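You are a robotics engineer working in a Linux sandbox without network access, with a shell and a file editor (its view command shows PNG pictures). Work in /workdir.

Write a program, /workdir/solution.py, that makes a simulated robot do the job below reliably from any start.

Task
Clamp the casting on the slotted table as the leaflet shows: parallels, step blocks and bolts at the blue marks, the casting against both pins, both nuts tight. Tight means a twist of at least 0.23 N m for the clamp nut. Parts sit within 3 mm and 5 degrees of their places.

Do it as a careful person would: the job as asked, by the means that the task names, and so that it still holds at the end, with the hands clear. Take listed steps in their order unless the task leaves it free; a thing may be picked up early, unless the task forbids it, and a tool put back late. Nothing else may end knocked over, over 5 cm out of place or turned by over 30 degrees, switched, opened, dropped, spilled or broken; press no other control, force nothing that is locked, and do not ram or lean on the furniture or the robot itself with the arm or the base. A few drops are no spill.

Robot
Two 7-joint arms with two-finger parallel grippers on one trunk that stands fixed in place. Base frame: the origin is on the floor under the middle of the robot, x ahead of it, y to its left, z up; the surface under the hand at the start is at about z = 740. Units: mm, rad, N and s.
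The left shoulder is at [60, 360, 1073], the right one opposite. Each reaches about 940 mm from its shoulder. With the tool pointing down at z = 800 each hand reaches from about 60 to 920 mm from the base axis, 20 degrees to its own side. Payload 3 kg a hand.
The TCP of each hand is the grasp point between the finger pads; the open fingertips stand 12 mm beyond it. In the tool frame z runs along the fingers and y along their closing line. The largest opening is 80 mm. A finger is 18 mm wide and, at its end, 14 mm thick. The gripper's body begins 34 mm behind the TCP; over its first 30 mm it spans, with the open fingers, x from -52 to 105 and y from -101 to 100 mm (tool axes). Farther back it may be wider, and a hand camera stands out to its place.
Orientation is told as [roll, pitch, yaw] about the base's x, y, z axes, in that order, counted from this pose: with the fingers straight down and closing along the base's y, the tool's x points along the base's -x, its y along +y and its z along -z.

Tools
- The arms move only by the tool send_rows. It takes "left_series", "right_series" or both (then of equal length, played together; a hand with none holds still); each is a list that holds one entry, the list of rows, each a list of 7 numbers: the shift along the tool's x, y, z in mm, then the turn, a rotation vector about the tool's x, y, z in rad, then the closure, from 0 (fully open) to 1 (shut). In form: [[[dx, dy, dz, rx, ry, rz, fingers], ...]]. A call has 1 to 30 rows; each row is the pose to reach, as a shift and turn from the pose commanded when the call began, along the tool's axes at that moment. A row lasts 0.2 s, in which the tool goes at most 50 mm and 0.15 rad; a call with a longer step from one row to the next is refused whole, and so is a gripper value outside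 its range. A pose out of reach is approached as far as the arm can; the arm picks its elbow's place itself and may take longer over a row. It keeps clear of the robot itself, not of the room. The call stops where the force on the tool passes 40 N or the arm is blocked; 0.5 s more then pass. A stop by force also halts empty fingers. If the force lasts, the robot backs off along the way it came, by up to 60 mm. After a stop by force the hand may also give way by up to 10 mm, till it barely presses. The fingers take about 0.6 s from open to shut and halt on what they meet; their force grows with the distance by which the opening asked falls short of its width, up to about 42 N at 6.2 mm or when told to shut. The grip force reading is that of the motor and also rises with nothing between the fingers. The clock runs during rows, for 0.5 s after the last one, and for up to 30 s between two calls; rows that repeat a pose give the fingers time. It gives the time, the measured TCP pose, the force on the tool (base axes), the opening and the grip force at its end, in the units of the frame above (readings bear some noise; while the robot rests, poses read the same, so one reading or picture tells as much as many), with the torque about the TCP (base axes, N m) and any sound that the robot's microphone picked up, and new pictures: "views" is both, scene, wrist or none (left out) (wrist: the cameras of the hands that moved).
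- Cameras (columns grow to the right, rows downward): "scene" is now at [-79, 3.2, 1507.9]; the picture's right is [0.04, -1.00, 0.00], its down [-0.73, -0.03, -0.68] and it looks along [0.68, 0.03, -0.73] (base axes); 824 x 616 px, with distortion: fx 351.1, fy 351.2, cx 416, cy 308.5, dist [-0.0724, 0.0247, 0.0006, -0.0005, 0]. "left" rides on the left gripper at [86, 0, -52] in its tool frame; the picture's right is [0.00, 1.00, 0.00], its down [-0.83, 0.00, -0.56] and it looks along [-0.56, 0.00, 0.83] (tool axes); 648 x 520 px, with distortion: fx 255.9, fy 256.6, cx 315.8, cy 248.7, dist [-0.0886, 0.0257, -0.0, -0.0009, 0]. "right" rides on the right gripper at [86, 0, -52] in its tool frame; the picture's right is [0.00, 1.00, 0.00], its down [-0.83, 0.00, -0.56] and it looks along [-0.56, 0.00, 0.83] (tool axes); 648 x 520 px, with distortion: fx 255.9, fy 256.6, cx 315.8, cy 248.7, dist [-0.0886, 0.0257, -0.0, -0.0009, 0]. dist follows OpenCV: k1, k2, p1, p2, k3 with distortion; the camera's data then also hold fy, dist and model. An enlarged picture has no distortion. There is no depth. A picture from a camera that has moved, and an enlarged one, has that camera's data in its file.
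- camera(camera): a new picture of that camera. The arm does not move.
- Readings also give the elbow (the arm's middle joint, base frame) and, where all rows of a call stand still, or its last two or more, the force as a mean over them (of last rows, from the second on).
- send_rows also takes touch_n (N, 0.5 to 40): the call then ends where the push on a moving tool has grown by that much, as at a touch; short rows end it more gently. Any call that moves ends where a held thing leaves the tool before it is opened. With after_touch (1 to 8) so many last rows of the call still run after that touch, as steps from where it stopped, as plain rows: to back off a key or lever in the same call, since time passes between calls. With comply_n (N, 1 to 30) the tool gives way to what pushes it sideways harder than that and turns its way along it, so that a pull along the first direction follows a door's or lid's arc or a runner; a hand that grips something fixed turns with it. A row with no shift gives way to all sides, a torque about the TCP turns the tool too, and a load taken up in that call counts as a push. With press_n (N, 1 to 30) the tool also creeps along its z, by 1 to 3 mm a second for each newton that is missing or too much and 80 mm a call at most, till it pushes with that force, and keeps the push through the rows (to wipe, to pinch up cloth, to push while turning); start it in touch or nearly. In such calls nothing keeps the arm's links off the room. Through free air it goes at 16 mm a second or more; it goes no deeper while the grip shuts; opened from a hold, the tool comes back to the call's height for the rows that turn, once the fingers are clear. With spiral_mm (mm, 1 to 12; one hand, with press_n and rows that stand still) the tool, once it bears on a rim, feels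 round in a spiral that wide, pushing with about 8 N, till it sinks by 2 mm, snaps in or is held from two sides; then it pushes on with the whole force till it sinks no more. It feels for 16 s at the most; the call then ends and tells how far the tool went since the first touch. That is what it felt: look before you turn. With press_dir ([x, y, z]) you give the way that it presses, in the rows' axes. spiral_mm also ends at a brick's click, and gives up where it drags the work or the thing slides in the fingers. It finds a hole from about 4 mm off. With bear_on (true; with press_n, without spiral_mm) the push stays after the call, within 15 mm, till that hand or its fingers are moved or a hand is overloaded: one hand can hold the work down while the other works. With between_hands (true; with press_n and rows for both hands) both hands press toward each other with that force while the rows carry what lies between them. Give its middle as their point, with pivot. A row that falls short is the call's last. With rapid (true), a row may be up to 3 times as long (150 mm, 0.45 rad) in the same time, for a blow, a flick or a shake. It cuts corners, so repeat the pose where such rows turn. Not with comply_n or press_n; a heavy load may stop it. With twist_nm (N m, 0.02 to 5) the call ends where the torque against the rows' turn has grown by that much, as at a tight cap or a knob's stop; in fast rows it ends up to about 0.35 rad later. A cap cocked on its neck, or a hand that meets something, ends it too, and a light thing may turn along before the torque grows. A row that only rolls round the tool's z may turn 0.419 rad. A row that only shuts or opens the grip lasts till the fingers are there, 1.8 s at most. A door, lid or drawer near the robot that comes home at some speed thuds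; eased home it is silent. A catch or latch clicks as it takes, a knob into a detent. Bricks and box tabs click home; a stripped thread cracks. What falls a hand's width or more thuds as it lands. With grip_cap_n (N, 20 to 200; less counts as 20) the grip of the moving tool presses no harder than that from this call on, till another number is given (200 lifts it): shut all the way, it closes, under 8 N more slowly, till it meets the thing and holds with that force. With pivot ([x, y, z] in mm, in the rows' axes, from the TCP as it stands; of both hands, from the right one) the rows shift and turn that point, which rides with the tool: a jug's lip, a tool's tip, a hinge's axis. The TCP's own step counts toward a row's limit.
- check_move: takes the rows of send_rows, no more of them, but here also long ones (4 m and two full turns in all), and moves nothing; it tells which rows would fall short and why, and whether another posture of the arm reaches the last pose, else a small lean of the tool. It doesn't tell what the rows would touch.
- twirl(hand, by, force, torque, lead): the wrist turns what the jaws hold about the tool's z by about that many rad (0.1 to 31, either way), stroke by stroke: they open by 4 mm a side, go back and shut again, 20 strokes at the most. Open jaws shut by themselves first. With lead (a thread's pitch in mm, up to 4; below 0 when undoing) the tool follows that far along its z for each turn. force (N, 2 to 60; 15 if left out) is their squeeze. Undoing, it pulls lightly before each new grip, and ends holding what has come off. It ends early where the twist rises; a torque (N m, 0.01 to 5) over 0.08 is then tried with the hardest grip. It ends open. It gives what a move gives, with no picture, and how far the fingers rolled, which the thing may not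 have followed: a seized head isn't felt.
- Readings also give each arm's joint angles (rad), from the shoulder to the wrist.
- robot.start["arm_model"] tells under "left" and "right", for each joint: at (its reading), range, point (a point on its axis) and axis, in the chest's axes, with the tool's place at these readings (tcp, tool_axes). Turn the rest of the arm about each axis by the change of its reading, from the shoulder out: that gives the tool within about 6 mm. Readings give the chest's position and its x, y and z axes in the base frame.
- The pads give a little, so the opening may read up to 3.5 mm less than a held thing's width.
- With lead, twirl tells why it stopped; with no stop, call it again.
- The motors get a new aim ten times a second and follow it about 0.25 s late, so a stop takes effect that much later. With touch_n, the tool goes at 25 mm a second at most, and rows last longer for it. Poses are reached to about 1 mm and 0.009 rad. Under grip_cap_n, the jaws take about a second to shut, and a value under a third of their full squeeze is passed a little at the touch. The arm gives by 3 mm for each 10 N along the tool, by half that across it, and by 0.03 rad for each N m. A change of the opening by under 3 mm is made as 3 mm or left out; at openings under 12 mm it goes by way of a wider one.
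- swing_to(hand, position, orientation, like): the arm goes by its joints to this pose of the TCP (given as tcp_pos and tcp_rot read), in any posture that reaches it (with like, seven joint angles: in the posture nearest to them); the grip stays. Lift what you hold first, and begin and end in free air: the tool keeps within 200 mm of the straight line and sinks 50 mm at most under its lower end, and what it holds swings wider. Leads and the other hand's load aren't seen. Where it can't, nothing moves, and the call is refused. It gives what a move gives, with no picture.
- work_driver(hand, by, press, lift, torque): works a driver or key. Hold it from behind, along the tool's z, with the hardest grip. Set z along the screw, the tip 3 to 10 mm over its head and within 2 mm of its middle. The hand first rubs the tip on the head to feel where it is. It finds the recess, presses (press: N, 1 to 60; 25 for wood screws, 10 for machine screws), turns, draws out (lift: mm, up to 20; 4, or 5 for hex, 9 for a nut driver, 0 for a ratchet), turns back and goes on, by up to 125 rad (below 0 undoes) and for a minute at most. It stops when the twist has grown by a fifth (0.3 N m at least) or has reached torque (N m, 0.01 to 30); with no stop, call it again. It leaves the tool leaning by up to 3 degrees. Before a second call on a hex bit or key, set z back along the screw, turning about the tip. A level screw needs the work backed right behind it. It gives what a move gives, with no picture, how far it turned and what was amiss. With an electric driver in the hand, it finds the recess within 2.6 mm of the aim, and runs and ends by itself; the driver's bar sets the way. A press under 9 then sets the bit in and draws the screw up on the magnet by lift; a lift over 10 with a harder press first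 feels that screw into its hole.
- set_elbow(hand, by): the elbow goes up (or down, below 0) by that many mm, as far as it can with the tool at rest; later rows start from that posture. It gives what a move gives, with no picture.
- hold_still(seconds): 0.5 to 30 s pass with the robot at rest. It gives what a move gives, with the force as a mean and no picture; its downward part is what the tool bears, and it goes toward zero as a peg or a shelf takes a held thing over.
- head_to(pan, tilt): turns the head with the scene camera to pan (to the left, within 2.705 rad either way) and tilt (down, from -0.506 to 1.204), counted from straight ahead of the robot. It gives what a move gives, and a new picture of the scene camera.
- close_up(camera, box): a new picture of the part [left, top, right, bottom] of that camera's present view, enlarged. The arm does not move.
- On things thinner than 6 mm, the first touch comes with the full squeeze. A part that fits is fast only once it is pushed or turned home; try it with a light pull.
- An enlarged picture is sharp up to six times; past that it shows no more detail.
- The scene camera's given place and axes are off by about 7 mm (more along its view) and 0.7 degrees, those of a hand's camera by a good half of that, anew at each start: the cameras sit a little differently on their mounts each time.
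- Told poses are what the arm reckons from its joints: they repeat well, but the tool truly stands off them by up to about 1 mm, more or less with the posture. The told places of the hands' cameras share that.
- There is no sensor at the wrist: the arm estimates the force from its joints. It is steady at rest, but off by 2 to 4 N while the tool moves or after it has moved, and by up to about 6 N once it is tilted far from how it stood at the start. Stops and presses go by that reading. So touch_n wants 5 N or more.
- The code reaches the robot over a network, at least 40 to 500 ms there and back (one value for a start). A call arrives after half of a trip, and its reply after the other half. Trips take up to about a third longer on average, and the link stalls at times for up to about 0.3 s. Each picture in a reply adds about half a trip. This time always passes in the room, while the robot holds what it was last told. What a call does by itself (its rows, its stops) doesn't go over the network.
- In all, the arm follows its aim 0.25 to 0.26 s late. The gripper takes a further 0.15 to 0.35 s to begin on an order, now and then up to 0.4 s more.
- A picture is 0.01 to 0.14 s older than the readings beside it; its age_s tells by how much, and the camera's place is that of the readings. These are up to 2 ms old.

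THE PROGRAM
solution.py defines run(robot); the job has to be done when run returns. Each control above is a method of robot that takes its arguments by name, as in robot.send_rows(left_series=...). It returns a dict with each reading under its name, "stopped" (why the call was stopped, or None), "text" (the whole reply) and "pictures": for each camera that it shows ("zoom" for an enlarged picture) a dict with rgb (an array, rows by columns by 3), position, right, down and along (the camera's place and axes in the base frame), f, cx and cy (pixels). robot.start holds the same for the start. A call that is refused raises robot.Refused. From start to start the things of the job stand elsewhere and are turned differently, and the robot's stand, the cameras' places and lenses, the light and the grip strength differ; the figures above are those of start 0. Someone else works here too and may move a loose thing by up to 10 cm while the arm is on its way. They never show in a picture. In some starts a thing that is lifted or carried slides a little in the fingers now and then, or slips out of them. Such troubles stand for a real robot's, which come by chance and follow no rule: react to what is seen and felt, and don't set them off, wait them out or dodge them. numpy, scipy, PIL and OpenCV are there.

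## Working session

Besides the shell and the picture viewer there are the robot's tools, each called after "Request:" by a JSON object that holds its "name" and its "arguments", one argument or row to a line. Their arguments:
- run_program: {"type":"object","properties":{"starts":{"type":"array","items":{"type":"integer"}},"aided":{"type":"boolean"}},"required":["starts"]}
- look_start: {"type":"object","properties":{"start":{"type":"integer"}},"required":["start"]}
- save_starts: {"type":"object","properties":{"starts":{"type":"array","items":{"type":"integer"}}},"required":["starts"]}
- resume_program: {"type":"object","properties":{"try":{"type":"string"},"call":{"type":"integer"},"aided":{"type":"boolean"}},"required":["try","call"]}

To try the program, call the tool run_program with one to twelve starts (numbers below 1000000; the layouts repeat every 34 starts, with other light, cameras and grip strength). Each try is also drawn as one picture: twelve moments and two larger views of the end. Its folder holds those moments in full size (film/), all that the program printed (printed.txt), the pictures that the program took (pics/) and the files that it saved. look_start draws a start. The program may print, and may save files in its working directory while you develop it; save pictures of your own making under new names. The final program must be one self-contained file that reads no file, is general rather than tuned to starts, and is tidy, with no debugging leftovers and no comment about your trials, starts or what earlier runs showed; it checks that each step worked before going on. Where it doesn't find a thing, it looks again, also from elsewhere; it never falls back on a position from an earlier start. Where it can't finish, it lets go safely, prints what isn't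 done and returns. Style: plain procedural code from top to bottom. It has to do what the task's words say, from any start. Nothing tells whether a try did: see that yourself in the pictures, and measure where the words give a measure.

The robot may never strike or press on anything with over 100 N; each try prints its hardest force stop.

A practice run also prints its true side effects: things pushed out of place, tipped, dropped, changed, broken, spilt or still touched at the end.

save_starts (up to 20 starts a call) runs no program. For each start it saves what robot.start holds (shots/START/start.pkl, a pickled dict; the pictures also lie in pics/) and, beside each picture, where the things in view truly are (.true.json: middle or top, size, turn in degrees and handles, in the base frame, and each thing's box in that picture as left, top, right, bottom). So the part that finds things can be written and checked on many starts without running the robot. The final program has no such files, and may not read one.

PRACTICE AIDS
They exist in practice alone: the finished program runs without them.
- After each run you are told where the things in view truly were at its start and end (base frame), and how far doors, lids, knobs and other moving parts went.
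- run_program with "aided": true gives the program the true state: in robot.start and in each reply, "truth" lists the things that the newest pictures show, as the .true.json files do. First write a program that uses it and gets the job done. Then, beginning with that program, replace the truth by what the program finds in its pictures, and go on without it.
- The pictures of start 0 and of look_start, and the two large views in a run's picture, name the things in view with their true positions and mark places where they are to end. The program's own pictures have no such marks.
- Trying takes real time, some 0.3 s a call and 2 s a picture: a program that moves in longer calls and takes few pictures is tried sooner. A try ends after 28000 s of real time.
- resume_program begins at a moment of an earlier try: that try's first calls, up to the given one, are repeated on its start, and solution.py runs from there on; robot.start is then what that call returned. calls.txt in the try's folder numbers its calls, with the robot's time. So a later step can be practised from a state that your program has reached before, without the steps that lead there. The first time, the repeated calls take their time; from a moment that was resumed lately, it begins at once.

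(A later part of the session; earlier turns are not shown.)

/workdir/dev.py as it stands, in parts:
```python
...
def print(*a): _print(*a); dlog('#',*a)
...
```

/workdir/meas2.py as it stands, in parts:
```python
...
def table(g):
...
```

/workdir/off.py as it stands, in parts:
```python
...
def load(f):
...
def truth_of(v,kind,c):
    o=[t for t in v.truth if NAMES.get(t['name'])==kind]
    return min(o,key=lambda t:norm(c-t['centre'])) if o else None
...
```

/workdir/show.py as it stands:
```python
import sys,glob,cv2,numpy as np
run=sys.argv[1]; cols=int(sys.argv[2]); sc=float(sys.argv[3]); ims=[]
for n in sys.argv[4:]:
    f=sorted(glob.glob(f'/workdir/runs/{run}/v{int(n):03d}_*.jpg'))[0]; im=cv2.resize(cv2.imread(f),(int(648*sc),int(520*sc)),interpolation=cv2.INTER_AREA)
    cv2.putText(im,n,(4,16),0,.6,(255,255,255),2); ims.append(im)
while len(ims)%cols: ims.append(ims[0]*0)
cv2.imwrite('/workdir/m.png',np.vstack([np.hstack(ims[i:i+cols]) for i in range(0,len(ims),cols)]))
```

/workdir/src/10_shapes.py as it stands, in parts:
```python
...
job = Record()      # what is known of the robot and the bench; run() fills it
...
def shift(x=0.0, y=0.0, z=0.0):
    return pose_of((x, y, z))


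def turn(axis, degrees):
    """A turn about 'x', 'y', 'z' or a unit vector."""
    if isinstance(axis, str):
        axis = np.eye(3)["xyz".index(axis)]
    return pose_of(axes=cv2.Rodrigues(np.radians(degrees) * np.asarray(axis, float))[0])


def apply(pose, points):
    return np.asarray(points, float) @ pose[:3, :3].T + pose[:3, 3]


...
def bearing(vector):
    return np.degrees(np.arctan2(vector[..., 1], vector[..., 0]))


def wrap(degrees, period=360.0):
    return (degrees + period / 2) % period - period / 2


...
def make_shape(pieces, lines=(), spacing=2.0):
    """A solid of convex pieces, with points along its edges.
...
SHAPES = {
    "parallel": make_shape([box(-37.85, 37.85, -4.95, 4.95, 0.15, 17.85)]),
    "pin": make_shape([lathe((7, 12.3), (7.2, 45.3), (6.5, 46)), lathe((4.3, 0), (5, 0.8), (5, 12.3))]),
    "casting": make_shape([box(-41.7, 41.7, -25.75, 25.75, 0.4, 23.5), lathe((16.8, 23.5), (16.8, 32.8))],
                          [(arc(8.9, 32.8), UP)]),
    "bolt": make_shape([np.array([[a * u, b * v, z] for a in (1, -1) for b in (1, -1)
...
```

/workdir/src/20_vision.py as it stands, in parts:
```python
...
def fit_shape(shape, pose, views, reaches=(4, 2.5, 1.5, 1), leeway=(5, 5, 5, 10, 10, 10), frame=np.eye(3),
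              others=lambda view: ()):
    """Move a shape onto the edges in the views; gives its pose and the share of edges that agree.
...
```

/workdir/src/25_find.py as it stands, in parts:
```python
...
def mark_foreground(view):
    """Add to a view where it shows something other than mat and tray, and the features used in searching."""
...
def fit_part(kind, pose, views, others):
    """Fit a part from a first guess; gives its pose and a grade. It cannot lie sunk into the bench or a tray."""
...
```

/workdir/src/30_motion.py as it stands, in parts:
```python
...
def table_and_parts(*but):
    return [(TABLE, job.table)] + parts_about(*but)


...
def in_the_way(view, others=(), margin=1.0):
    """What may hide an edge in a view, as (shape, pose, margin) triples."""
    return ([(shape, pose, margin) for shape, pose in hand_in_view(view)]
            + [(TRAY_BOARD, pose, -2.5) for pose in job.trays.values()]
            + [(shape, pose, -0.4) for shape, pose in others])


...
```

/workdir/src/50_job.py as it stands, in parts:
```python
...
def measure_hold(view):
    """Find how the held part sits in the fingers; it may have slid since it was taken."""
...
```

View /workdir/m.png

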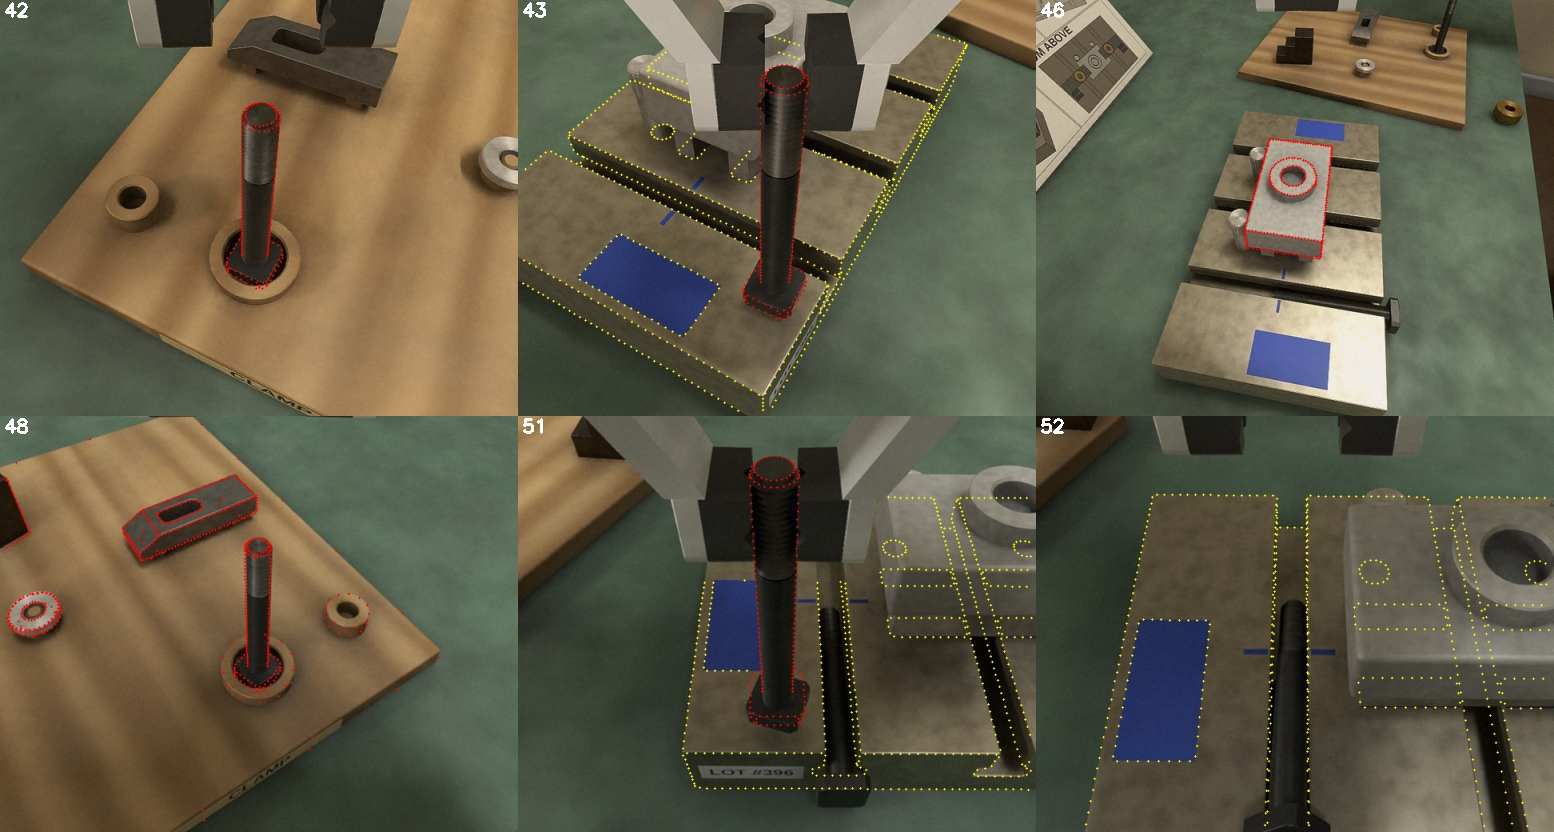

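```bash
cd /workdir && ls runs | tr '\n' ' '; echo; for r in runs/01[5-9]* runs/02*; do awk -v r=$r '/==== STEP/{b=($0~/bolt/)} b&&/hold v|lower|sits v.*bolt|Mishap/{printf "%s | ", substr($0,1,125)} b&&/sits v.*bolt|Mishap/{print r}' $r/dev.txt; done | sed 's/ [0-9]*s\]/]/g; s/  */ /g; s/runs.//' | cut -c1-290
```

```text
001_start0 003_start0 004_start0 005_start14 005_start15 005_start5 005_start8 006_start0 007_start0 008_start0 009_start0 010_start0 011_start0 012_start0 013_start0 014_start0 015_start0 015_start14 015_start5 016_start14 016_start15 016_start5 016_start8 017_start14 017_start15 017_start5 017_start8 018_start0 018_start14 018_start9 019_start12 019_start16 019_start6 019_start9 020_start9 021_start12 021_start16 021_start6 021_start9 022_start35 022_start36 022_start37 022_start41 022_start44 022_start45 023_start17 023_start18 023_start19 023_start37 023_start38 023_start47 
[198] hold v43 0.3s 0.81 moved [-0.5 0. -0.3] [-0. -0.5 0. ] err [ 1. -0.6 -0.2] tilt 1.0/1 dyaw -0.0 | [203] lower 0.3 | [232] hold v48 0.3s 0.85 moved [-0.1 0.1 -0.5] [-0.1 -0. -0.1] err [-0.3 -0.1 0.4] tilt 0.4/1 dyaw 0.2 | [237] lower 1.1 | [214] hold v47 0.3s 0.86 moved [ 0. -0.7 -0.2
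[223] sits v45 left bolt True 0.80 [ 0.3 -0.2 -0. ] 0.1 true [1.7 0.4 0.5] 0 tilt 0 | 018_start0
[242] hold v49 0.9s 0.87 moved [ 0.8 -0. 6.4] [-0. -0.1 -0. ] err [-0.1 -0.1 1.1] tilt 0.1/0 dyaw -0.1 | [248] lower 1.1 | [259] sits v50 right bolt True 0.86 [-0.2 0.6 0. ] 0.3 true [-0.4 0.3 0.5] 0 tilt 0 | 018_start0
[261] sits v51 right bolt True 0.86 [-0.1 0.6 -0. ] 0.4 true [-0.4 0.3 0.5] 0 tilt 0 | 018_start0
[293] hold v55 0.8s 0.85 moved [ 0.7 0.5 -1.4] [ 0.1 -0.1 0.1] err [-0.4 0.3 0.9] tilt 0.0/0 dyaw 1.2 | [300] lower 0.6 | [311] sits v56 left bolt True 0.85 [-0. 0. 0.] 0.1 true [-0.4 0. 0.5] -3 tilt 0 | 018_start14
[313] sits v57 left bolt True 0.82 [-0.1 -0.1 0. ] 0.1 true [-0.4 0. 0.5] -3 tilt 0 | 018_start14
[332] hold v61 0.7s 0.84 moved [-0.3 -0.3 -0.7] [0. 1.8 0. ] err [0.2 1.9 0.7] tilt 1.4/0 dyaw 0.2 | [338] lower 0.6 | [347] sits v62 right bolt True 0.78 [-0.2 0.7 -0. ] 0.1 true [-0.5 -0.4 0.5] -1 tilt 0 | 018_start14
[349] sits v63 right bolt True 0.76 [-0.2 0.7 -0. ] 0.2 true [-0.5 -0.4 0.5] -1 tilt 0 | 018_start14
[207] hold v43 0.8s 0.83 moved [ 1.8 -0.1 13.6] [ 0.2 18.2 0. ] err [ 0.3 -2.5 -1. ] tilt 18.1/15 dyaw 0.5 | [211] lower 0.4 | [222] sits v44 left bolt True 0.77 [-0.1 0.4 -0. ] 0.0 true [ 1.2 -0.9 0.5] -1 tilt 0 | 018_start9
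[224] sits v45 left bolt True 0.79 [-0. 0.5 -0. ] 0.0 true [ 1.2 -0.9 0.5] -1 tilt 0 | 018_start9
[243] hold v49 0.9s 0.82 moved [0.4 0.1 0.4] [-0. 0.4 -0. ] err [ 0. -0.2 -0. ] tilt 0.4/0 dyaw 0.1 | [249] lower 0.6 | [260] sits v50 right bolt True 0.79 [ 0.1 -0.4 0. ] 0.2 true [-0.3 -1.2 0.5] -1 tilt 0 | 018_start9
[262] sits v51 right bolt True 0.78 [ 0.5 -0.2 -0. ] 0.1 true [-0.3 -1.2 0.5] -1 tilt 0 | 018_start9
[552] # Mishap: the bolt slipped out. | 021_start12
[585] hold v123 0.8s 0.87 moved [-0.7 0.1 -0.6] [ 0.1 0.2 -0. ] err [ 0.3 -0.4 0.6] tilt 0.5/0 dyaw -0.7 | [589] lower 0.2 | [600] sits v124 left bolt True 0.85 [0.3 0.3 0. ] 0.1 true [-0.9 0.9 0.5] 2 tilt 0 | 021_start12
[620] hold v128 0.8s 0.81 moved [ 0.4 -0.5 0.4] [-0.2 0.5 0.1] err [ 0.3 -0. 0.5] tilt 0.6/0 dyaw 4.4 | [626] lower 0.5 | [637] sits v129 right bolt True 0.80 [-0.5 0.2 0. ] 0.2 true [-0.9 0.5 0.5] -4 tilt 0 | 021_start12
[274] # Mishap: the bolt slipped out. | 021_start16
[306] hold v64 0.8s 0.84 moved [ 0.2 -0. 0.2] [0.1 0. 0.1] err [-0.9 -0.3 1. ] tilt 0.3/1 dyaw 0.5 | [312] lower 0.7 | [323] sits v65 left bolt True 0.87 [-0.4 0.4 0. ] 0.2 true [-0.6 0.4 0.5] 0 tilt 0 | 021_start16
[343] hold v69 0.8s 0.78 moved [ 0.2 -0. 0.4] [-0.3 0.2 0. ] err [-0.2 -0.1 -0.6] tilt 0.5/0 dyaw 0.3 | [349] lower 0.9 | [360] sits v70 right bolt True 0.80 [-0.4 0.2 -0. ] 0.2 true [ 0.6 -0.4 0.5] 0 tilt 0 | 021_start16
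[240] hold v50 1.0s 0.85 moved [-0. 0.1 0.2] [-0. -0.4 0. ] err [-1.4 -0. -0.3] tilt 0.3/0 dyaw -0.5 | [246] lower 1.1 | [255] sits v51 left bolt True 0.88 [-1. 0.3 0. ] 0.2 true [0.2 0.2 0.5] 0 tilt 0 | 021_start9
[275] hold v55 0.8s 0.79 moved [ 0. -0.3 -0.1] [0.1 0.3 0.1] err [-0.9 -0.5 -0. ] tilt 0.6/0 dyaw 3.5 | [279] lower 1.4 | [291] sits v56 right bolt False 0.79 [-8. 0.5 -0. ] 0.2 true [-9.3 -0.4 0.5] -3 tilt 0 | 021_start9
[291] # Mishap: the right bolt does not sit in its place. | 021_start9
[304] sits v59 left bolt True 0.72 [-0.9 -0.2 0. ] 0.2 true [0.2 0.2 0.5] 0 tilt 0 | 021_start9
[324] sits v64 right bolt True 0.81 [-0.2 0.3 0. ] 0.2 true [-0.2 -0.2 0.5] -2 tilt 0 | 021_start9
[205] hold v43 1.3s 0.83 moved [ 0.1 -0.1 0.1] [-0.1 0.6 0. ] err [ 0.3 -0.6 -0.1] tilt 1.1/1 dyaw -0.1 | [211] lower 0.2 | [222] sits v44 left bolt True 0.82 [-0.9 0.2 0. ] 0.1 true [-1.6 0.2 0.5] 0 tilt 0 | 022_start35
[241] hold v48 1.0s 0.83 moved [-0.7 -0.4 -0.9] [-0.1 0.3 -0. ] err [ 1.2 0.4 -0.2] tilt 0.6/0 dyaw -0.6 | [247] lower 0.1 | [257] sits v49 right bolt True 0.81 [ 0. -0.4 0. ] 0.2 true [-0.6 -0.8 0.5] 0 tilt 0 | 022_start35
[204] hold v43 1.5s 0.87 moved [-0.2 0.1 -0.5] [-0.1 0.6 0.1] err [ 0. -0.6 0.8] tilt 0.8/0 dyaw 1.6 | [212] lower 0.5 | [223] sits v44 left bolt True 0.87 [0.5 0.2 0. ] 0.1 true [0.5 0.2 0.5] 1 tilt 0 | 022_start36
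[242] hold v48 1.1s 0.80 moved [ 0.6 -1.1 0.2] [-0.3 0.1 -0. ] err [-0.4 -1. 1. ] tilt 0.2/0 dyaw 0.6 | [248] lower 0.5 | [259] sits v49 right bolt True 0.77 [-0.7 -0.1 0. ] 0.2 true [-0.5 -0.2 0.5] 0 tilt 0 | 022_start36
[228] hold v50 1.4s 0.78 moved [-0.1 0.1 -0.2] [-0.3 -0.3 0.1] err [0.5 0.2 0.1] tilt 0.3/1 dyaw 3.2 | [234] lower 0.5 | [245] sits v51 left bolt True 0.84 [-0.7 -0.1 0. ] 0.1 true [-1. 0. 0.5] -3 tilt 0 | 022_start37
[260] # Mishap: the fingers met something at the bolt. | 022_start37
[273] sits v57 left bolt True 0.87 [-0.8 -0.4 0. ] 0.0 true [-1. 0. 0.5] -3 tilt 0 | 022_start37
[289] # Mishap: the fingers met something at the bolt. | 022_start37
[302] sits v64 left bolt True 0.87 [-0.8 -0.3 0. ] 0.1 true [-1. 0. 0.5] -3 tilt 0 | 022_start37
[317] # Mishap: the fingers met something at the bolt. | 022_start37
[330] sits v71 left bolt True 0.86 [-0.7 -0.1 0. ] 0.1 true [-1. 0. 0.5] -3 tilt 0 | 022_start37
[345] # Mishap: the fingers met something at the bolt. | 022_start37
[358] sits v78 left bolt True 0.87 [-0.9 -0.3 0. ] 0.0 true [-1. 0. 0.5] -3 tilt 0 | 022_start37
[373] # Mishap: the fingers met something at the bolt. | 022_start37
[206] hold v43 1.2s 0.82 moved [ 0. 0.2 -0.7] [ 0.2 -0. -0. ] err [0. 0.6 0.6] tilt 0.1/0 dyaw -0.3 | [212] lower 0.2 | [223] sits v44 left bolt True 0.83 [ 0.5 -0.5 0. ] 0.1 true [ 0.3 -0.9 0.5] 0 tilt 0 | 022_start41
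[242] hold v48 1.0s 0.86 moved [ 0.3 -0.1 0.2] [ 0. 0.3 -0. ] err [ 0.3 -0.4 0.2] tilt 0.2/0 dyaw -0.8 | [249] lower 0.6 | [259] sits v49 right bolt True 0.86 [ 0.1 -0.4 0. ] 0.2 true [ 0.4 -0.4 0.5] 1 tilt 0 | 022_start41
[258] hold v53 1.0s 0.85 moved [-0. 0.7 -0.6] [0.2 0.2 0.1] err [-0.5 0.1 1.1] tilt 0.5/0 dyaw 0.1 | [264] lower 0.6 | [275] sits v54 left bolt True 0.86 [0.4 0.5 0. ] 0.2 true [0.4 0.4 0.5] 0 tilt 0 | 022_start44
[294] hold v58 1.1s 0.86 moved [ 0.2 -0.3 -0.9] [ 0.1 0. -0. ] err [-0.8 0.1 0.7] tilt 0.3/0 dyaw 0.3 | [300] lower 0.2 | [310] sits v59 right bolt True 0.80 [-0.4 -0. 0. ] 0.3 true [0.8 0.5 0.5] 0 tilt 0 | 022_start44
[205] hold v43 1.4s 0.87 moved [-0.8 -0.3 -0.5] [-0.1 0.4 0. ] err [0.6 0.1 0.1] tilt 0.3/0 dyaw 0.3 | [211] lower 0.4 | [222] sits v44 left bolt True 0.77 [ 0.6 -0.3 0. ] 0.2 true [-0.1 -0.9 0.5] -1 tilt 0 | 022_start45
[241] hold v48 1.1s 0.82 moved [ 0.2 -0. -0. ] [-0.1 -0.9 0. ] err [ 0.4 -0.2 -0.8] tilt 0.9/0 dyaw -1.2 | [247] lower -0.0 | [258] sits v49 right bolt True 0.85 [ 0.3 0. -0. ] 0.3 true [ 0.3 -1.1 0.5] 2 tilt 0 | 022_start45
[209] hold v43 0.9s 0.85 moved [ 0.2 -0. -1.3] [ 0.2 -0. -0.1] err [-0. -0.6 1.4] tilt 0.4/1 dyaw -2.1 | [215] lower 1.5 | [225] sits v44 left bolt True 0.86 [0.4 0.1 0. ] 0.2 true [1.7 0.4 0.5] 2 tilt 0 | 023_start17
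[244] hold v48 0.9s 0.84 moved [-0. 0. -0.6] [ 0. 0.7 -0.1] err [0.5 0. 0.7] tilt 0.5/0 dyaw -0.1 | [250] lower 0.2 | [261] sits v49 right bolt True 0.82 [-0.2 -0.1 0. ] 0.3 true [-0.4 0.3 0.5] -1 tilt 0 | 023_start17
[233] hold v47 0.9s 0.86 moved [ 0.9 -0.6 -1. ] [-0. 0.5 0. ] err [-0.1 -0.2 0.6] tilt 0.5/0 dyaw -0.3 | [239] lower 1.0 | [249] sits v48 left bolt True 0.86 [0.2 0.2 0. ] 0.1 true [0.9 0.1 0.5] 0 tilt 0 | 023_start18
[268] hold v52 0.9s 0.86 moved [ 0.3 -0.8 -0.9] [-0.1 0.2 -0. ] err [-0. -1. 0.3] tilt 0.4/0 dyaw -1.0 | [274] lower 0.4 | [285] sits v53 right bolt True 0.86 [-0.1 0.7 -0. ] 0.3 true [-0.9 -0.1 0.5] 1 tilt 0 | 023_start18
[209] hold v43 0.8s 0.86 moved [-0.2 -0.8 -0.1] [-0. 1. 0.] err [-0.3 -0.4 0. ] tilt 0.8/0 dyaw 0.1 | [213] lower 0.0 | [224] sits v44 left bolt True 0.85 [-0.1 0.5 0. ] 0.1 true [0.5 0.2 0.5] 0 tilt 0 | 023_start19
[243] hold v48 0.9s 0.84 moved [-0.7 -0.5 -0.6] [-0.3 -0. -0. ] err [ 0.3 -0.3 0.5] tilt 0.6/0 dyaw -1.9 | [249] lower 0.6 | [258] sits v49 right bolt False 0.81 [-3. 0. -0.] 0.3 true [-3.6 -0.3 0.5] 1 tilt 0 | 023_start19
[258] # Mishap: the right bolt does not sit in its place. | 023_start19
[271] sits v52 left bolt True 0.81 [-0.1 0.7 -0. ] 0.1 true [0.5 0.2 0.5] 0 tilt 0 | 023_start19
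[285] sits v56 right bolt False 0.83 [-3.5 -0.1 0. ] 0.1 true [-3.6 -0.3 0.5] 1 tilt 0 | 023_start19
[297] sits v59 right bolt True 0.84 [-0.2 0.5 -0. ] 0.3 true [-0.5 -0.2 0.5] 1 tilt 0 | 023_start19
[202] hold v43 0.9s 0.85 moved [ 0.1 -0.2 -0.1] [0.2 0.9 0.1] err [ 1.5 -0.2 -0.1] tilt 0.6/0 dyaw 0.3 | [208] lower -0.0 | [219] sits v44 left bolt True 0.87 [-0.8 -0.4 0. ] 0.1 true [-1. 0. 0.5] -1 tilt 0 | 023_start37
[238] hold v48 0.9s 0.84 moved [-0.1 -0.2 -0.1] [ 0.1 -0.2 -0.1] err [-0.1 0.5 -0.3] tilt 0.4/0 dyaw -1.6 | [244] lower 0.0 | [255] sits v49 right bolt True 0.85 [-0.6 -0.3 0. ] 0.2 true [-1. 0. 0.5] 2 tilt 0 | 023_start37
[229] hold v47 0.9s 0.83 moved [-0.2 -0.6 -0.2] [-0.3 0.7 0.1] err [ 0.7 -0.5 0.1] tilt 0.7/0 dyaw 4.3 | [235] lower 0.1 | [246] sits v48 left bolt True 0.87 [-0.1 0. 0. ] 0.2 true [-0.5 0.7 0.5] -1 tilt 0 | 023_start38
[265] hold v52 0.9s 0.80 moved [ 1. -0.9 -0.8] [-0.1 0.3 -0. ] err [ 0.3 -0.5 0.7] tilt 0.2/0 dyaw -0.3 | [271] lower 1.1 | [282] sits v53 right bolt True 0.84 [-0.5 0.6 -0. ] 0.3 true [-0.8 1.1 0.5] 2 tilt 0 | 023_start38
[204] hold v43 1.0s 0.73 moved [0. 0.7 8.9] [ 0.1 0.1 -0. ] err [-0.6 0.9 0.9] tilt 0.3/0 dyaw -7.5 | [210] lower 1.4 | [234] # Mishap: the bolt slipped out. | 023_start47
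[266] hold v51 0.9s 0.68 moved [-0.6 -0.3 -0. ] [-0.2 0.1 -0. ] err [2. 0.5 0.1] tilt 0.3/1 dyaw 17.6 | [273] lower -0.3 | [286] sits v52 left bolt True 0.51 [ 0.5 -0.4 0. ] 0.2 true [-17.1 -0.6 -26.5] 9 tilt 103 | 023_start47
[314] sits v59 left bolt False 0.32 [ 0.5 -0.4 0. ] 0.2 true [-17.1 -0.6 -26.5] 9 tilt 103 | 023_start47
[320] sits v61 left bolt False 0.40 [ 0.5 -0.4 0. ] 0.2 true [-17.1 -0.6 -26.5] 9 tilt 103 | 023_start47
[412] # Mishap: no way to get hold of the bolt. | 023_start47
[433] # Mishap: no way to get hold of the bolt. | 023_start47
[454] # Mishap: no way to get hold of the bolt. | 023_start47
[484] # Mishap: the fingers did not close on the bolt. | 023_start47
[514] # Mishap: the fingers did not close on the bolt. | 023_start47awk: fatal: cannot open file `runs/020_start9/dev.txt' for reading: No such file or directory
```

```bash
cd /workdir && cat off.py t19.py t24.py; ls t*.py; sed -n 270,290p runs/023_start47/calls.txt; df -h /workdir | tail -1; du -sh runs
```

```text
import os; os.environ['OMP_NUM_THREADS']='1'
import glob,pickle,sys,time
exec(''.join(open(f).read() for f in sorted(glob.glob('/workdir/src/*.py'))))
np.set_printoptions(precision=2,suppress=True,linewidth=170)
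NAMES={'aluminium casting':'casting','clamp nut':'nut','clamp washer':'washer','slotted table':'table','steel parallel':'parallel','step block':'block','stop pin':'pin','strap clamp':'strap','tee bolt':'bolt'}
def load(f):
    d=pickle.load(open(f,'rb')); s=dict(d['state']); parts=s.pop('parts'); vars(job).update(s); job.failed_grips=[]; job.wood_colour=s.get('wood_colour',{}); job.parts=[]; job.held=None
    for p in parts:
        p=dict(p); h=p.pop('held'); job.parts.append(Record(**dict(p,step=next((t for t in STEPS if t.name==p['step']),None))))
        if h: job.held=job.parts[-1]
    if isinstance(job.bench,np.ndarray): job.bench=cv2.imdecode(job.bench,0)
    else:
        b=np.zeros(MAP_SIZE,np.uint8); cv2.fillConvexPoly(b,cv2.convexHull(np.int32(job.bench.corners[:,1::-1]-MAP_CORNER[::-1])),1); job.bench=b
    V=[]
    for e in d['views']:
        pic=dict(e['pic'],rgb=cv2.imdecode(e['pic']['rgb'],1)); v=make_view(pic,e['hand']); v.tool=e['tool']; v.opening=e['opening']; v.truth=e['truth']; v.rgb=pic['rgb']; V.append(v)
    return d,V
def truth_of(v,kind,c):
    o=[t for t in v.truth if NAMES.get(t['name'])==kind]
    return min(o,key=lambda t:norm(c-t['centre'])) if o else None
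def draw(v,things,fg=False):
    im=v.rgb[...,::-1].copy()
    if fg: im=np.uint8(im*.6); im[...,0]=np.maximum(im[...,0],v.foreground*255); im[~v.known]//=3
    for s,p in things:
        for u in visible_edges(s,p,v)[1]: im[int(round(u[1])),int(round(u[0]))]=(0,0,255)
    return im[::-1,::-1]
def sheet(ims,cols,sc=1):
    ims=[cv2.resize(i,None,fx=sc,fy=sc,interpolation=cv2.INTER_AREA) for i in ims]
    while len(ims)%cols: ims.append(ims[0]*0)
    cv2.imwrite('/workdir/m.png',np.vstack([np.hstack(ims[i:i+cols]) for i in range(0,len(ims),cols)]))
from off import *
ims=[]
for f in sys.argv[1:]:
    d,V=load(f); kind=d['kind']; t0=time.time()
    for v in V: mark_foreground(v)
    r=find_on_table(kind,V)
    tr=[t for t in V[-1].truth if NAMES.get(t['name'])==kind]
    print(f,kind,r and (round(r[1],2),apply(r[0],SHAPES[kind].centre)),[(t['centre'],t['tilt']) for t in tr],round(time.time()-t0,1))
    ims+=[draw(v,[(SHAPES[kind],r[0])] if r else []) for v in V]
sheet(ims,2 if len(ims)<=4 else 4,1 if len(ims)<=4 else .6)
from off import *
import off; off.within_reach=lambda h,s: True
r,n=sys.argv[1].split(':'); d,V=load(glob.glob(f'runs/{r}/d{int(n):03d}_stock.pkl')[0]); part=job.parts[d['focus']]; step=steps_left()[0]
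take_stock(V,part); print(part.kind,part.grade,part.pose, step.name, job.table[:3,3])
print([(p.kind,centre_of(p)) for p in job.parts if norm(centre_of(p)-centre_of(part))<120])
p=plan_move(part,lookalikes(step.kind,job.table@step.pose),final=True); print(p)
sheet([draw(v,parts_about()) for v in V],2)
t1.py
t10.py
t11.py
t12.py
t13.py
t14.py
t15.py
t16.py
t17.py
t18.py
t19.py
t2.py
t20.py
t21.py
t22.py
t23.py
t24.py
t3.py
t4.py
t5.py
t6.py
t7.py
t8.py
t9.py
270 501.3 s send_rows
271 505.4 s send_rows
272 507.9 s send_rows
273 510.4 s send_rows
274 511.6 s send_rows
275 513.9 s send_rows
276 515.8 s send_rows
277 516.8 s send_rows
278 517.7 s send_rows
279 518.6 s send_rows
280 520.0 s send_rows
281 520.9 s send_rows
282 525.2 s send_rows
283 530.5 s send_rows
284 532.2 s send_rows
285 534.9 s send_rows
286 535.1 s close_up
287 540.7 s send_rows
288 541.6 s swing_to
289 541.9 s check_move
290 545.1 s send_rows
/dev/vda        252G  3.6G   78G   5% /
2.1G	runs
```

```bash
cd /workdir && cat > t25.py <<'E'
from off import *
HEAD=make_shape(SHAPES['bolt'].pieces[:1],spacing=1.0); SHANK=make_shape(SHAPES['bolt'].pieces[1:],spacing=50)
def head_turn(pose,views,others):
    fits=[fit_shape(HEAD,pose@turn('z',yaw),views,(2,1.5,1,0.7,0.5),(1,1,1,0.1,0.1,8),pose[:3,:3],lambda view: in_the_way(view,others+[(SHANK,pose)])) for yaw in range(-40,41,10)]
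    head,share=max(fits,key=lambda f:f[1])
    return wrap(bearing((inv(pose)@head)[:3,0]),90),share,[(round(wrap(bearing((inv(pose)@h)[:3,0]),90)),round(float(s),2)) for h,s in fits]
ims=[]
for f in sorted(glob.glob('runs/01[5-9]*/d*_hold.pkl')+glob.glob('runs/02*/d*_hold.pkl')):
    d=pickle.load(open(f,'rb'))
    if not any(p['held'] and p['kind']=='bolt' for p in d['state']['parts']): continue
    try: d,V=load(f)
    except Exception as e: print(f,e); continue
    v=V[0]
    try: measure_hold(v)
    except Trouble: print(f,'trouble'); continue
    pose=v.tool@job.hold; t=truth_of(v,'bolt',pose[:3,3]); v.load=[]
    if not t: continue
    e=wrap(bearing(pose[:3,0])-t['yaw'],90)
    y,s,al=head_turn(pose,V,[])
    other=max([b for a,b in al if abs(wrap(a-y,90))>4],default=0)
    print(f[5:-9],f'{e:6.1f} -> {wrap(e+y,90):6.1f} share {s:.2f} other {other}')
E
python3 t25.py
```

```text
015_start0/d043   -0.0 ->    1.4 share 0.74 other 0.51
015_start0/d048    0.2 ->    1.2 share 0.83 other 0.54
015_start5/d047    1.4 ->   -0.5 share 0.83 other 0.47
015_start5/d052   -0.8 ->   -0.7 share 0.78 other 0.45
017_start14/d062   -4.4 ->   -0.6 share 0.82 other 0.39
017_start14/d067   -1.5 ->   -2.2 share 0.77 other 0.7
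017_start15/d051    3.5 ->   -0.1 share 0.80 other 0.35
017_start15/d056    1.4 ->   -0.5 share 0.83 other 0.45
017_start5/d043    0.9 ->   -0.3 share 0.84 other 0.48
017_start5/d048    1.1 ->    0.8 share 0.78 other 0.44
017_start8/d081   -1.1 ->   -1.0 share 0.78 other 0.6
017_start8/d086   -0.3 ->   -1.0 share 0.84 other 0.57
018_start0/d043    0.5 ->    0.9 share 0.79 other 0.39
018_start0/d049   -0.1 ->    0.8 share 0.80 other 0.5
018_start14/d055    1.2 ->   -2.3 share 0.80 other 0.46
018_start14/d061    0.2 ->    0.7 share 0.79 other 0.76
018_start9/d043    0.5 ->   -0.5 share 0.83 other 0.5
018_start9/d049    0.1 ->   -0.1 share 0.78 other 0.47
019_start12/d068   -1.2 ->    0.5 share 0.82 other 0.47
019_start12/d074    2.2 ->   -3.5 share 0.74 other 0.69
019_start16/d052   -1.1 ->   -1.8 share 0.84 other 0.56
019_start16/d058   -0.2 ->   -1.2 share 0.80 other 0.3
019_start6/d050   -0.1 ->   -0.1 share 0.83 other 0.3
019_start6/d056   -0.3 ->   -0.1 share 0.82 other 0.46
019_start9/d050   -0.2 ->   -0.1 share 0.82 other 0.43
019_start9/d060    4.3 ->   -1.3 share 0.83 other 0.5
021_start12/d123   -0.7 ->   -0.1 share 0.81 other 0.28
021_start12/d128    4.4 ->   -0.2 share 0.80 other 0.72
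021_start16/d064    0.5 ->   -0.5 share 0.84 other 0.48
021_start16/d069    0.3 ->   -0.8 share 0.76 other 0.71
021_start9/d050   -0.5 ->   -0.8 share 0.82 other 0.62
021_start9/d055    3.5 ->    0.2 share 0.73 other 0.56
022_start35/d043   -0.1 ->   -0.3 share 0.79 other 0.55
022_start35/d048   -0.6 ->    0.6 share 0.80 other 0.5
022_start36/d043    1.6 ->   -0.3 share 0.85 other 0.46
022_start36/d048    0.6 ->    1.5 share 0.80 other 0.46
022_start37/d050    3.2 ->   -0.4 share 0.85 other 0.41
022_start41/d043   -0.3 ->   -0.6 share 0.79 other 0.44
022_start41/d048   -0.8 ->   -0.1 share 0.83 other 0.51
022_start44/d053    0.1 ->   -0.6 share 0.84 other 0.53
022_start44/d058    0.3 ->    0.7 share 0.84 other 0.46
022_start45/d043    0.3 ->   -0.6 share 0.82 other 0.56
022_start45/d048   -1.2 ->   -1.0 share 0.79 other 0.57
023_start17/d043   -2.1 ->    0.3 share 0.84 other 0.43
023_start17/d048   -0.1 ->    0.3 share 0.83 other 0.43
023_start18/d047   -0.3 ->   -0.9 share 0.82 other 0.64
023_start18/d052   -1.0 ->    0.3 share 0.82 other 0.75
023_start19/d043    0.1 ->    0.2 share 0.84 other 0.54
023_start19/d048   -1.9 ->    0.1 share 0.77 other 0.64
023_start37/d043    0.3 ->   -0.8 share 0.82 other 0.56
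023_start37/d048   -1.6 ->   -0.6 share 0.82 other 0.42
023_start38/d047    4.3 ->    0.8 share 0.84 other 0.44
023_start38/d052   -0.3 ->    1.9 share 0.80 other 0.7
023_start47/d043   -7.5 ->    0.5 share 0.77 other 0.39
023_start47/d051   -0.4 ->  -18.6 share 0.79 other 0.36
```

```bash
cd /workdir && cat > t25.py <<'E'
from off import *
HEAD=make_shape(SHAPES['bolt'].pieces[:1],spacing=1.0); SHANK=make_shape(SHAPES['bolt'].pieces[1:],spacing=50)
def head_turn(pose,views,reaches,lee,avg):
    fits=[fit_shape(HEAD,pose@turn('z',yaw),views,reaches,lee,pose[:3,:3],lambda view: in_the_way(view,[(SHANK,pose)])) for yaw in range(-40,41,10)]
    head,share=max(fits,key=lambda f:f[1])
    if avg:
        a=np.array([bearing((inv(pose)@h)[:3,0]) for h,s in fits]); w=np.exp(np.array([s for h,s in fits])*avg)
        return np.degrees(np.angle(np.sum(w*np.exp(4j*np.radians(a)))))/4
    return wrap(bearing((inv(pose)@head)[:3,0]),90)
VAR=[((2,1.5,1,0.7,0.5),(1,1,1,0.1,0.1,8),0),((2,1.5,1,0.7,0.5),(1,1,1,0.1,0.1,8),25),((2,1.5,1,0.7,0.5),(.3,.3,.3,0.1,0.1,8),0),((2,1.5,1,1,1),(.5,.5,.5,0.1,0.1,20),0),((2,1.5,1,1,1),(.5,.5,.5,0.1,0.1,20),25),((2,1.5,1,.7,.7),(.5,.5,.5,0.1,0.1,20),0)]
R=[]
for f in sorted(glob.glob('runs/01[5-9]*/d*_hold.pkl')+glob.glob('runs/02*/d*_hold.pkl')):
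    d=pickle.load(open(f,'rb'))
    if not any(p['held'] and p['kind']=='bolt' for p in d['state']['parts']): continue
    d,V=load(f); v=V[0]; measure_hold(v)
    pose=v.tool@job.hold; t=truth_of(v,'bolt',apply(pose,[0,0,43])); v.load=[]
    if not t: continue
    e=wrap(bearing(pose[:3,0])-t['yaw'],90)
    R.append([e]+[wrap(e+head_turn(pose,V,*a),90) for a in VAR])
R=np.array(R); print(np.sqrt((R**2).mean(0)),abs(R).max(0)); print(R[abs(R[:,1:]).max(1)>2])
E
python3 t25.py
```

```text
[3.06 0.98 0.78 0.94 0.88 0.77 0.86] [17.62  3.52  2.07  2.83  3.23  1.99  3.19]
[[-1.49 -2.2  -1.24 -1.93 -0.68 -0.61 -1.53]
 [ 1.24 -2.33 -1.9  -2.41 -1.67 -1.63 -1.67]
 [ 2.25 -3.52 -2.07 -2.83 -3.23 -1.91 -3.19]
 [-0.33  1.85  1.84  1.93  2.09  1.99  1.99]
 [17.62 -0.61 -0.65 -0.94 -2.38 -1.78 -1.3 ]]
```

```bash
cd /workdir && ls runs/*/d*_table_bolt.pkl | wc -l; cat > t26.py <<'E'
from off import *
HEAD=make_shape(SHAPES['bolt'].pieces[:1],spacing=1.0); SHANK=make_shape(SHAPES['bolt'].pieces[1:],spacing=50)
fs=sorted(glob.glob('runs/*/d*_table_*.pkl')); seen=set()
for f in fs:
    if f[:22] in seen: continue
    seen.add(f[:22])
    d,V=load(f)
    for v in V: mark_foreground(v)
    known=table_and_parts(); out=[]
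    for yaw in (0,180):
      for y in (-60,0,60):
        fits=[fit_part('bolt',job.table@turn('z',yaw)@shift(-77-dx,y,-14)@turn('y',90),V,known) for dx in range(0,31,5)]
        p,g=max(fits,key=lambda f:f[1])
        hs=fit_shape(HEAD,p,V,(2,1.5,1),(1,1,1,3,3,3),others=lambda view: in_the_way(view,known+[(SHANK,p)]))[1]
        out.append(f'{g:.2f}/{hs:.2f}')
    print(f[5:],*out)
E
python3 t26.py
```

```text
11
019_start12/d037_table_pin.pkl 0.00/0.29 0.00/0.26 0.00/0.30 0.00/0.30 0.00/0.29 0.00/0.33
019_start12/d059_table_block.pkl 0.00/0.29 0.00/0.22 0.00/0.29 0.00/0.32 0.00/0.23 0.00/0.34
019_start16/d028_table_block.pkl 0.00/0.28 0.00/0.27 0.00/0.23 0.00/0.24 0.00/0.29 0.00/0.27
019_start16/d082_table_nut.pkl 0.00/0.29 0.00/0.21 0.00/0.24 0.00/0.28 0.00/0.30 0.00/0.27
019_start9/d056_table_bolt.pkl 0.00/0.40 0.00/0.19 0.00/0.11 0.00/0.18 0.00/0.43 0.00/0.41
019_start9/d072_table_bolt.pkl 0.00/0.38 0.00/0.31 0.00/0.20 0.22/0.42 0.00/0.26 0.00/0.36
019_start9/d090_table_block.pkl 0.00/0.30 0.00/0.28 0.00/0.33 0.00/0.25 0.00/0.25 0.00/0.34
021_start12/d026_table_pin.pkl 0.00/0.31 0.00/0.25 0.00/0.38 0.00/0.28 0.00/0.35 0.00/0.26
021_start12/d044_table_pin.pkl 0.00/0.29 0.00/0.17 0.00/0.36 0.00/0.29 0.00/0.32 0.00/0.23
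021_start12/d068_table_block.pkl 0.00/0.24 0.00/0.28 0.00/0.37 0.00/0.24 0.00/0.33 0.00/0.21
021_start12/d083_table_block.pkl 0.00/0.30 0.00/0.24 0.00/0.29 0.00/0.34 0.00/0.35 0.00/0.18
021_start6/d021_table_parallel.pkl 0.00/0.17 0.00/0.28 0.00/0.27 0.00/0.24 0.00/0.19 0.00/0.26
021_start6/d053_table_pin.pkl 0.00/0.32 0.00/0.27 0.00/0.23 0.00/0.22 0.00/0.16 0.00/0.36
021_start6/d060_table_pin.pkl 0.00/0.30 0.00/0.25 0.00/0.31 0.00/0.19 0.00/0.19 0.00/0.40
021_start6/d067_table_pin.pkl 0.00/0.26 0.00/0.31 0.00/0.31 0.00/0.13 0.00/0.20 0.00/0.41
021_start6/d084_table_pin.pkl 0.00/0.30 0.00/0.19 0.00/0.26 0.00/0.22 0.00/0.24 0.00/0.18
021_start6/d091_table_pin.pkl 0.00/0.33 0.00/0.25 0.00/0.32 0.00/0.17 0.00/0.21 0.00/0.33
021_start6/d098_table_nut.pkl 0.00/0.39 0.00/0.20 0.00/0.35 0.00/0.26 0.00/0.16 0.00/0.37
021_start6/d113_table_nut.pkl 0.00/0.35 0.00/0.29 0.00/0.34 0.00/0.15 0.00/0.25 0.00/0.34
021_start6/d120_table_pin.pkl 0.00/0.26 0.00/0.25 0.00/0.34 0.00/0.17 0.00/0.18 0.00/0.32
021_start6/d131_table_pin.pkl 0.00/0.30 0.00/0.26 0.00/0.32 0.00/0.17 0.00/0.20 0.00/0.35
021_start6/d138_table_block.pkl 0.00/0.32 0.00/0.28 0.00/0.26 0.00/0.27 0.00/0.19 0.00/0.31
021_start6/d146_table_pin.pkl 0.00/0.24 0.00/0.25 0.00/0.33 0.00/0.16 0.00/0.24 0.00/0.39
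021_start6/d164_table_nut.pkl 0.00/0.29 0.00/0.24 0.00/0.38 0.00/0.27 0.00/0.24 0.00/0.16
021_start6/d178_table_nut.pkl 0.00/0.35 0.00/0.27 0.00/0.31 0.00/0.17 0.00/0.16 0.00/0.44
021_start6/d186_table_casting.pkl 0.00/0.37 0.00/0.27 0.00/0.36 0.00/0.37 0.00/0.20 0.00/0.37
021_start6/d204_table_nut.pkl 0.00/0.26 0.00/0.29 0.00/0.36 0.00/0.27 0.00/0.20 0.00/0.24
021_start6/d218_table_casting.pkl 0.00/0.36 0.00/0.25 0.00/0.33 0.00/0.22 0.00/0.27 0.00/0.35
021_start6/d226_table_nut.pkl 0.00/0.37 0.00/0.31 0.00/0.34 0.00/0.29 0.00/0.18 0.00/0.37
021_start6/d244_table_nut.pkl 0.00/0.27 0.00/0.24 0.00/0.33 0.00/0.25 0.00/0.23 0.00/0.20
021_start9/d060_table_nut.pkl 0.00/0.32 0.00/0.26 0.00/0.24 0.00/0.24 0.00/0.42 0.00/0.46
022_start37/d065_table_bolt.pkl 0.00/0.37 0.00/0.34 0.00/0.30 0.00/0.25 0.00/0.39 0.00/0.37
022_start44/d032_table_nut.pkl 0.00/0.29 0.00/0.19 0.00/0.21 0.00/0.43 0.00/0.31 0.00/0.16
023_start47/d047_table_bolt.pkl 0.00/0.31 0.00/0.40 0.87/0.84 0.00/0.24 0.00/0.31 0.00/0.31
023_start47/d060_table_bolt.pkl 0.00/0.24 0.00/0.33 0.71/0.88 0.00/0.23 0.00/0.34 0.00/0.30
023_start47/d082_table_bolt.pkl 0.00/0.37 0.00/0.29 0.72/0.87 0.00/0.31 0.00/0.34 0.00/0.30
023_start47/d092_table_bolt.pkl 0.00/0.36 0.00/0.30 0.70/0.82 0.00/0.31 0.00/0.30 0.00/0.33
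023_start47/d098_table_bolt.pkl 0.00/0.26 0.00/0.36 0.71/0.87 0.00/0.21 0.00/0.27 0.00/0.27
023_start47/d104_table_bolt.pkl 0.00/0.37 0.00/0.29 0.72/0.87 0.00/0.32 0.00/0.33 0.00/0.17
023_start47/d111_table_bolt.pkl 0.00/0.22 0.00/0.38 0.64/0.86 0.00/0.24 0.00/0.35 0.00/0.23
```

```bash
cd /workdir && python3 - <<'E'
import re,glob
for f in sorted(glob.glob('runs/01[89]*/dev.txt')+glob.glob('runs/02*/dev.txt')):
    for l in open(f):
        m=re.search(r'stock v(\d+) \S+ (.*)\| (\w+) err \[(.*?)\] tilt (\S+)',l)
        if m:
            g=max([float(x) for x in re.findall(m[3]+r'([\d.]+)',m[2])],default=0); e=sum(float(x)**2 for x in m[4].split())**.5
            if g<0.68 or e>3: print(f[5:-8],m[1],m[3],g,round(e,1),m[5])
E
python3 show.py 023_start47 3 0.8 85 87 88 105 106 114
```

```text
018_start14 20 parallel 0.56 0.8 90.0/90
018_start14 84 washer 0.66 1.0 0.0/0
019_start12 71 bolt 0.67 0.6 0.0/0
019_start16 61 block 0.49 1.1 0.0/0
019_start16 88 washer 0.67 1.3 0.0/0
019_start9 63 bolt 0 858.0 93.3/0
019_start9 95 bolt 0 858.3 94.1/0
019_start9 109 bolt 0 535.7 86.3/0
019_start9 117 bolt 0 858.8 93.5/0
019_start9 121 bolt 0 560.0 86.8/0
019_start9 161 bolt 0 844.3 93.9/0
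019_start9 181 bolt 0 857.6 94.5/0
019_start9 185 bolt 0 560.7 88.6/0
019_start9 213 bolt 0 524.9 90.0/0
019_start9 227 bolt 0 857.9 92.9/0
019_start9 241 bolt 0 523.0 90.1/0
019_start9 249 bolt 0 856.6 93.8/0
019_start9 253 bolt 0 568.3 91.5/0
019_start9 293 bolt 0 858.5 93.1/0
019_start9 313 bolt 0 857.1 93.5/0
019_start9 355 bolt 0 852.9 90.0/0
019_start9 369 bolt 0 544.1 89.1/0
019_start9 377 bolt 0 857.6 93.0/0
019_start9 381 bolt 0 520.2 90.7/0
019_start9 421 bolt 0 858.1 93.6/0
019_start9 441 bolt 0 856.9 94.8/0
019_start9 445 bolt 0 521.3 93.4/0
019_start9 485 bolt 0 857.7 93.6/0
019_start9 499 bolt 0 540.8 93.5/0
019_start9 507 bolt 0 857.7 93.3/0
019_start9 511 bolt 0 522.1 94.2/0
019_start9 551 bolt 0 857.4 92.5/0
019_start9 565 bolt 0 534.1 89.1/0
019_start9 573 bolt 0 857.4 93.6/0
019_start9 577 bolt 0 519.0 90.0/0
019_start9 617 bolt 0 854.0 88.6/0
019_start9 631 bolt 0 542.6 89.3/0
019_start9 639 bolt 0 857.8 94.4/0
019_start9 643 bolt 0 530.1 94.4/0
019_start9 683 bolt 0 857.9 93.6/0
019_start9 703 bolt 0 857.7 92.9/0
019_start9 707 bolt 0.41 556.7 93.8/0
019_start9 709 bolt 0 520.0 90.0/0
019_start9 749 bolt 0 858.2 93.6/0
019_start9 763 bolt 0 539.4 89.5/0
019_start9 771 bolt 0 857.6 93.8/0
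019_start9 775 bolt 0 521.0 94.5/0
019_start9 815 bolt 0 856.1 94.5/0
019_start9 835 bolt 0 857.5 93.9/0
019_start9 839 bolt 0 521.4 94.4/0
019_start9 879 bolt 0 858.0 93.0/0
019_start9 899 bolt 0 849.3 92.6/0
019_start9 903 bolt 0 517.1 90.3/0
019_start9 943 bolt 0 851.5 97.9/0
019_start9 963 bolt 0 852.8 87.7/0
019_start9 967 bolt 0 524.9 109.8/0
019_start9 1007 bolt 0 857.8 93.6/0
019_start9 1027 bolt 0 857.5 94.3/0
019_start9 1031 bolt 0 518.5 90.1/0
019_start9 1071 bolt 0 853.3 90.1/0
019_start9 1091 bolt 0 857.8 93.3/0
019_start9 1095 bolt 0 520.6 92.2/0
019_start9 1135 bolt 0 856.9 95.1/0
019_start9 1149 bolt 0 532.2 88.9/0
019_start9 1157 bolt 0 857.5 93.4/0
019_start9 1161 bolt 0 519.2 90.7/0
019_start9 1201 bolt 0 857.7 92.9/0
019_start9 1221 bolt 0 857.8 93.8/0
019_start9 1225 bolt 0 518.7 90.0/0
019_start9 1265 bolt 0 856.5 93.0/0
019_start9 1279 bolt 0 544.1 93.5/0
019_start9 1287 bolt 0 844.8 93.8/0
019_start9 1291 bolt 0 516.2 90.2/0
019_start9 1331 bolt 0 857.5 92.8/0
019_start9 1345 bolt 0 539.1 89.5/0
019_start9 1353 bolt 0 850.2 93.0/0
019_start9 1357 bolt 0 521.1 93.9/0
019_start9 1397 bolt 0 857.1 93.1/0
019_start9 1411 bolt 0 536.4 89.7/0
019_start9 1421 bolt 0 857.0 92.2/0
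019_start9 1425 bolt 0 552.2 93.7/0
019_start9 1465 bolt 0 854.0 87.9/0
019_start9 1485 bolt 0 856.7 92.6/0
019_start9 1527 bolt 0 856.9 93.0/0
019_start9 1547 bolt 0 857.6 92.6/0
019_start9 1551 bolt 0 523.4 106.4/0
019_start9 1591 bolt 0 858.2 93.4/0
019_start9 1611 bolt 0 852.8 97.8/0
019_start9 1615 bolt 0 589.1 103.1/0
019_start9 1617 bolt 0 534.8 90.8/0
019_start9 1657 bolt 0 857.5 92.8/0
019_start9 1677 bolt 0 857.7 93.7/0
019_start9 1681 bolt 0 524.5 108.0/0
019_start9 1721 bolt 0 844.2 94.1/0
019_start9 1741 bolt 0 857.9 94.3/0
019_start9 1745 bolt 0 552.8 106.4/0
021_start12 165 washer 0.67 0.8 0.0/0
021_start16 71 block 0.49 0.8 0.0/0
021_start6 22 parallel 0.41 205.0 9.7/0
022_start36 70 washer 0.67 0.6 0.0/0
022_start41 50 block 0.46 0.6 0.0/0
022_start44 80 washer 0.67 1.0 0.0/0
023_start47 65 bolt 0 53.8 13.8/90
023_start47 87 bolt 0.45 826.4 93.6/103
023_start47 93 bolt 0.43 826.7 93.4/103
023_start47 99 bolt 0.41 826.4 93.6/103
023_start47 105 bolt 0.64 4.2 90.5/90
023_start47 112 bolt 0.64 0.5 89.8/90
```

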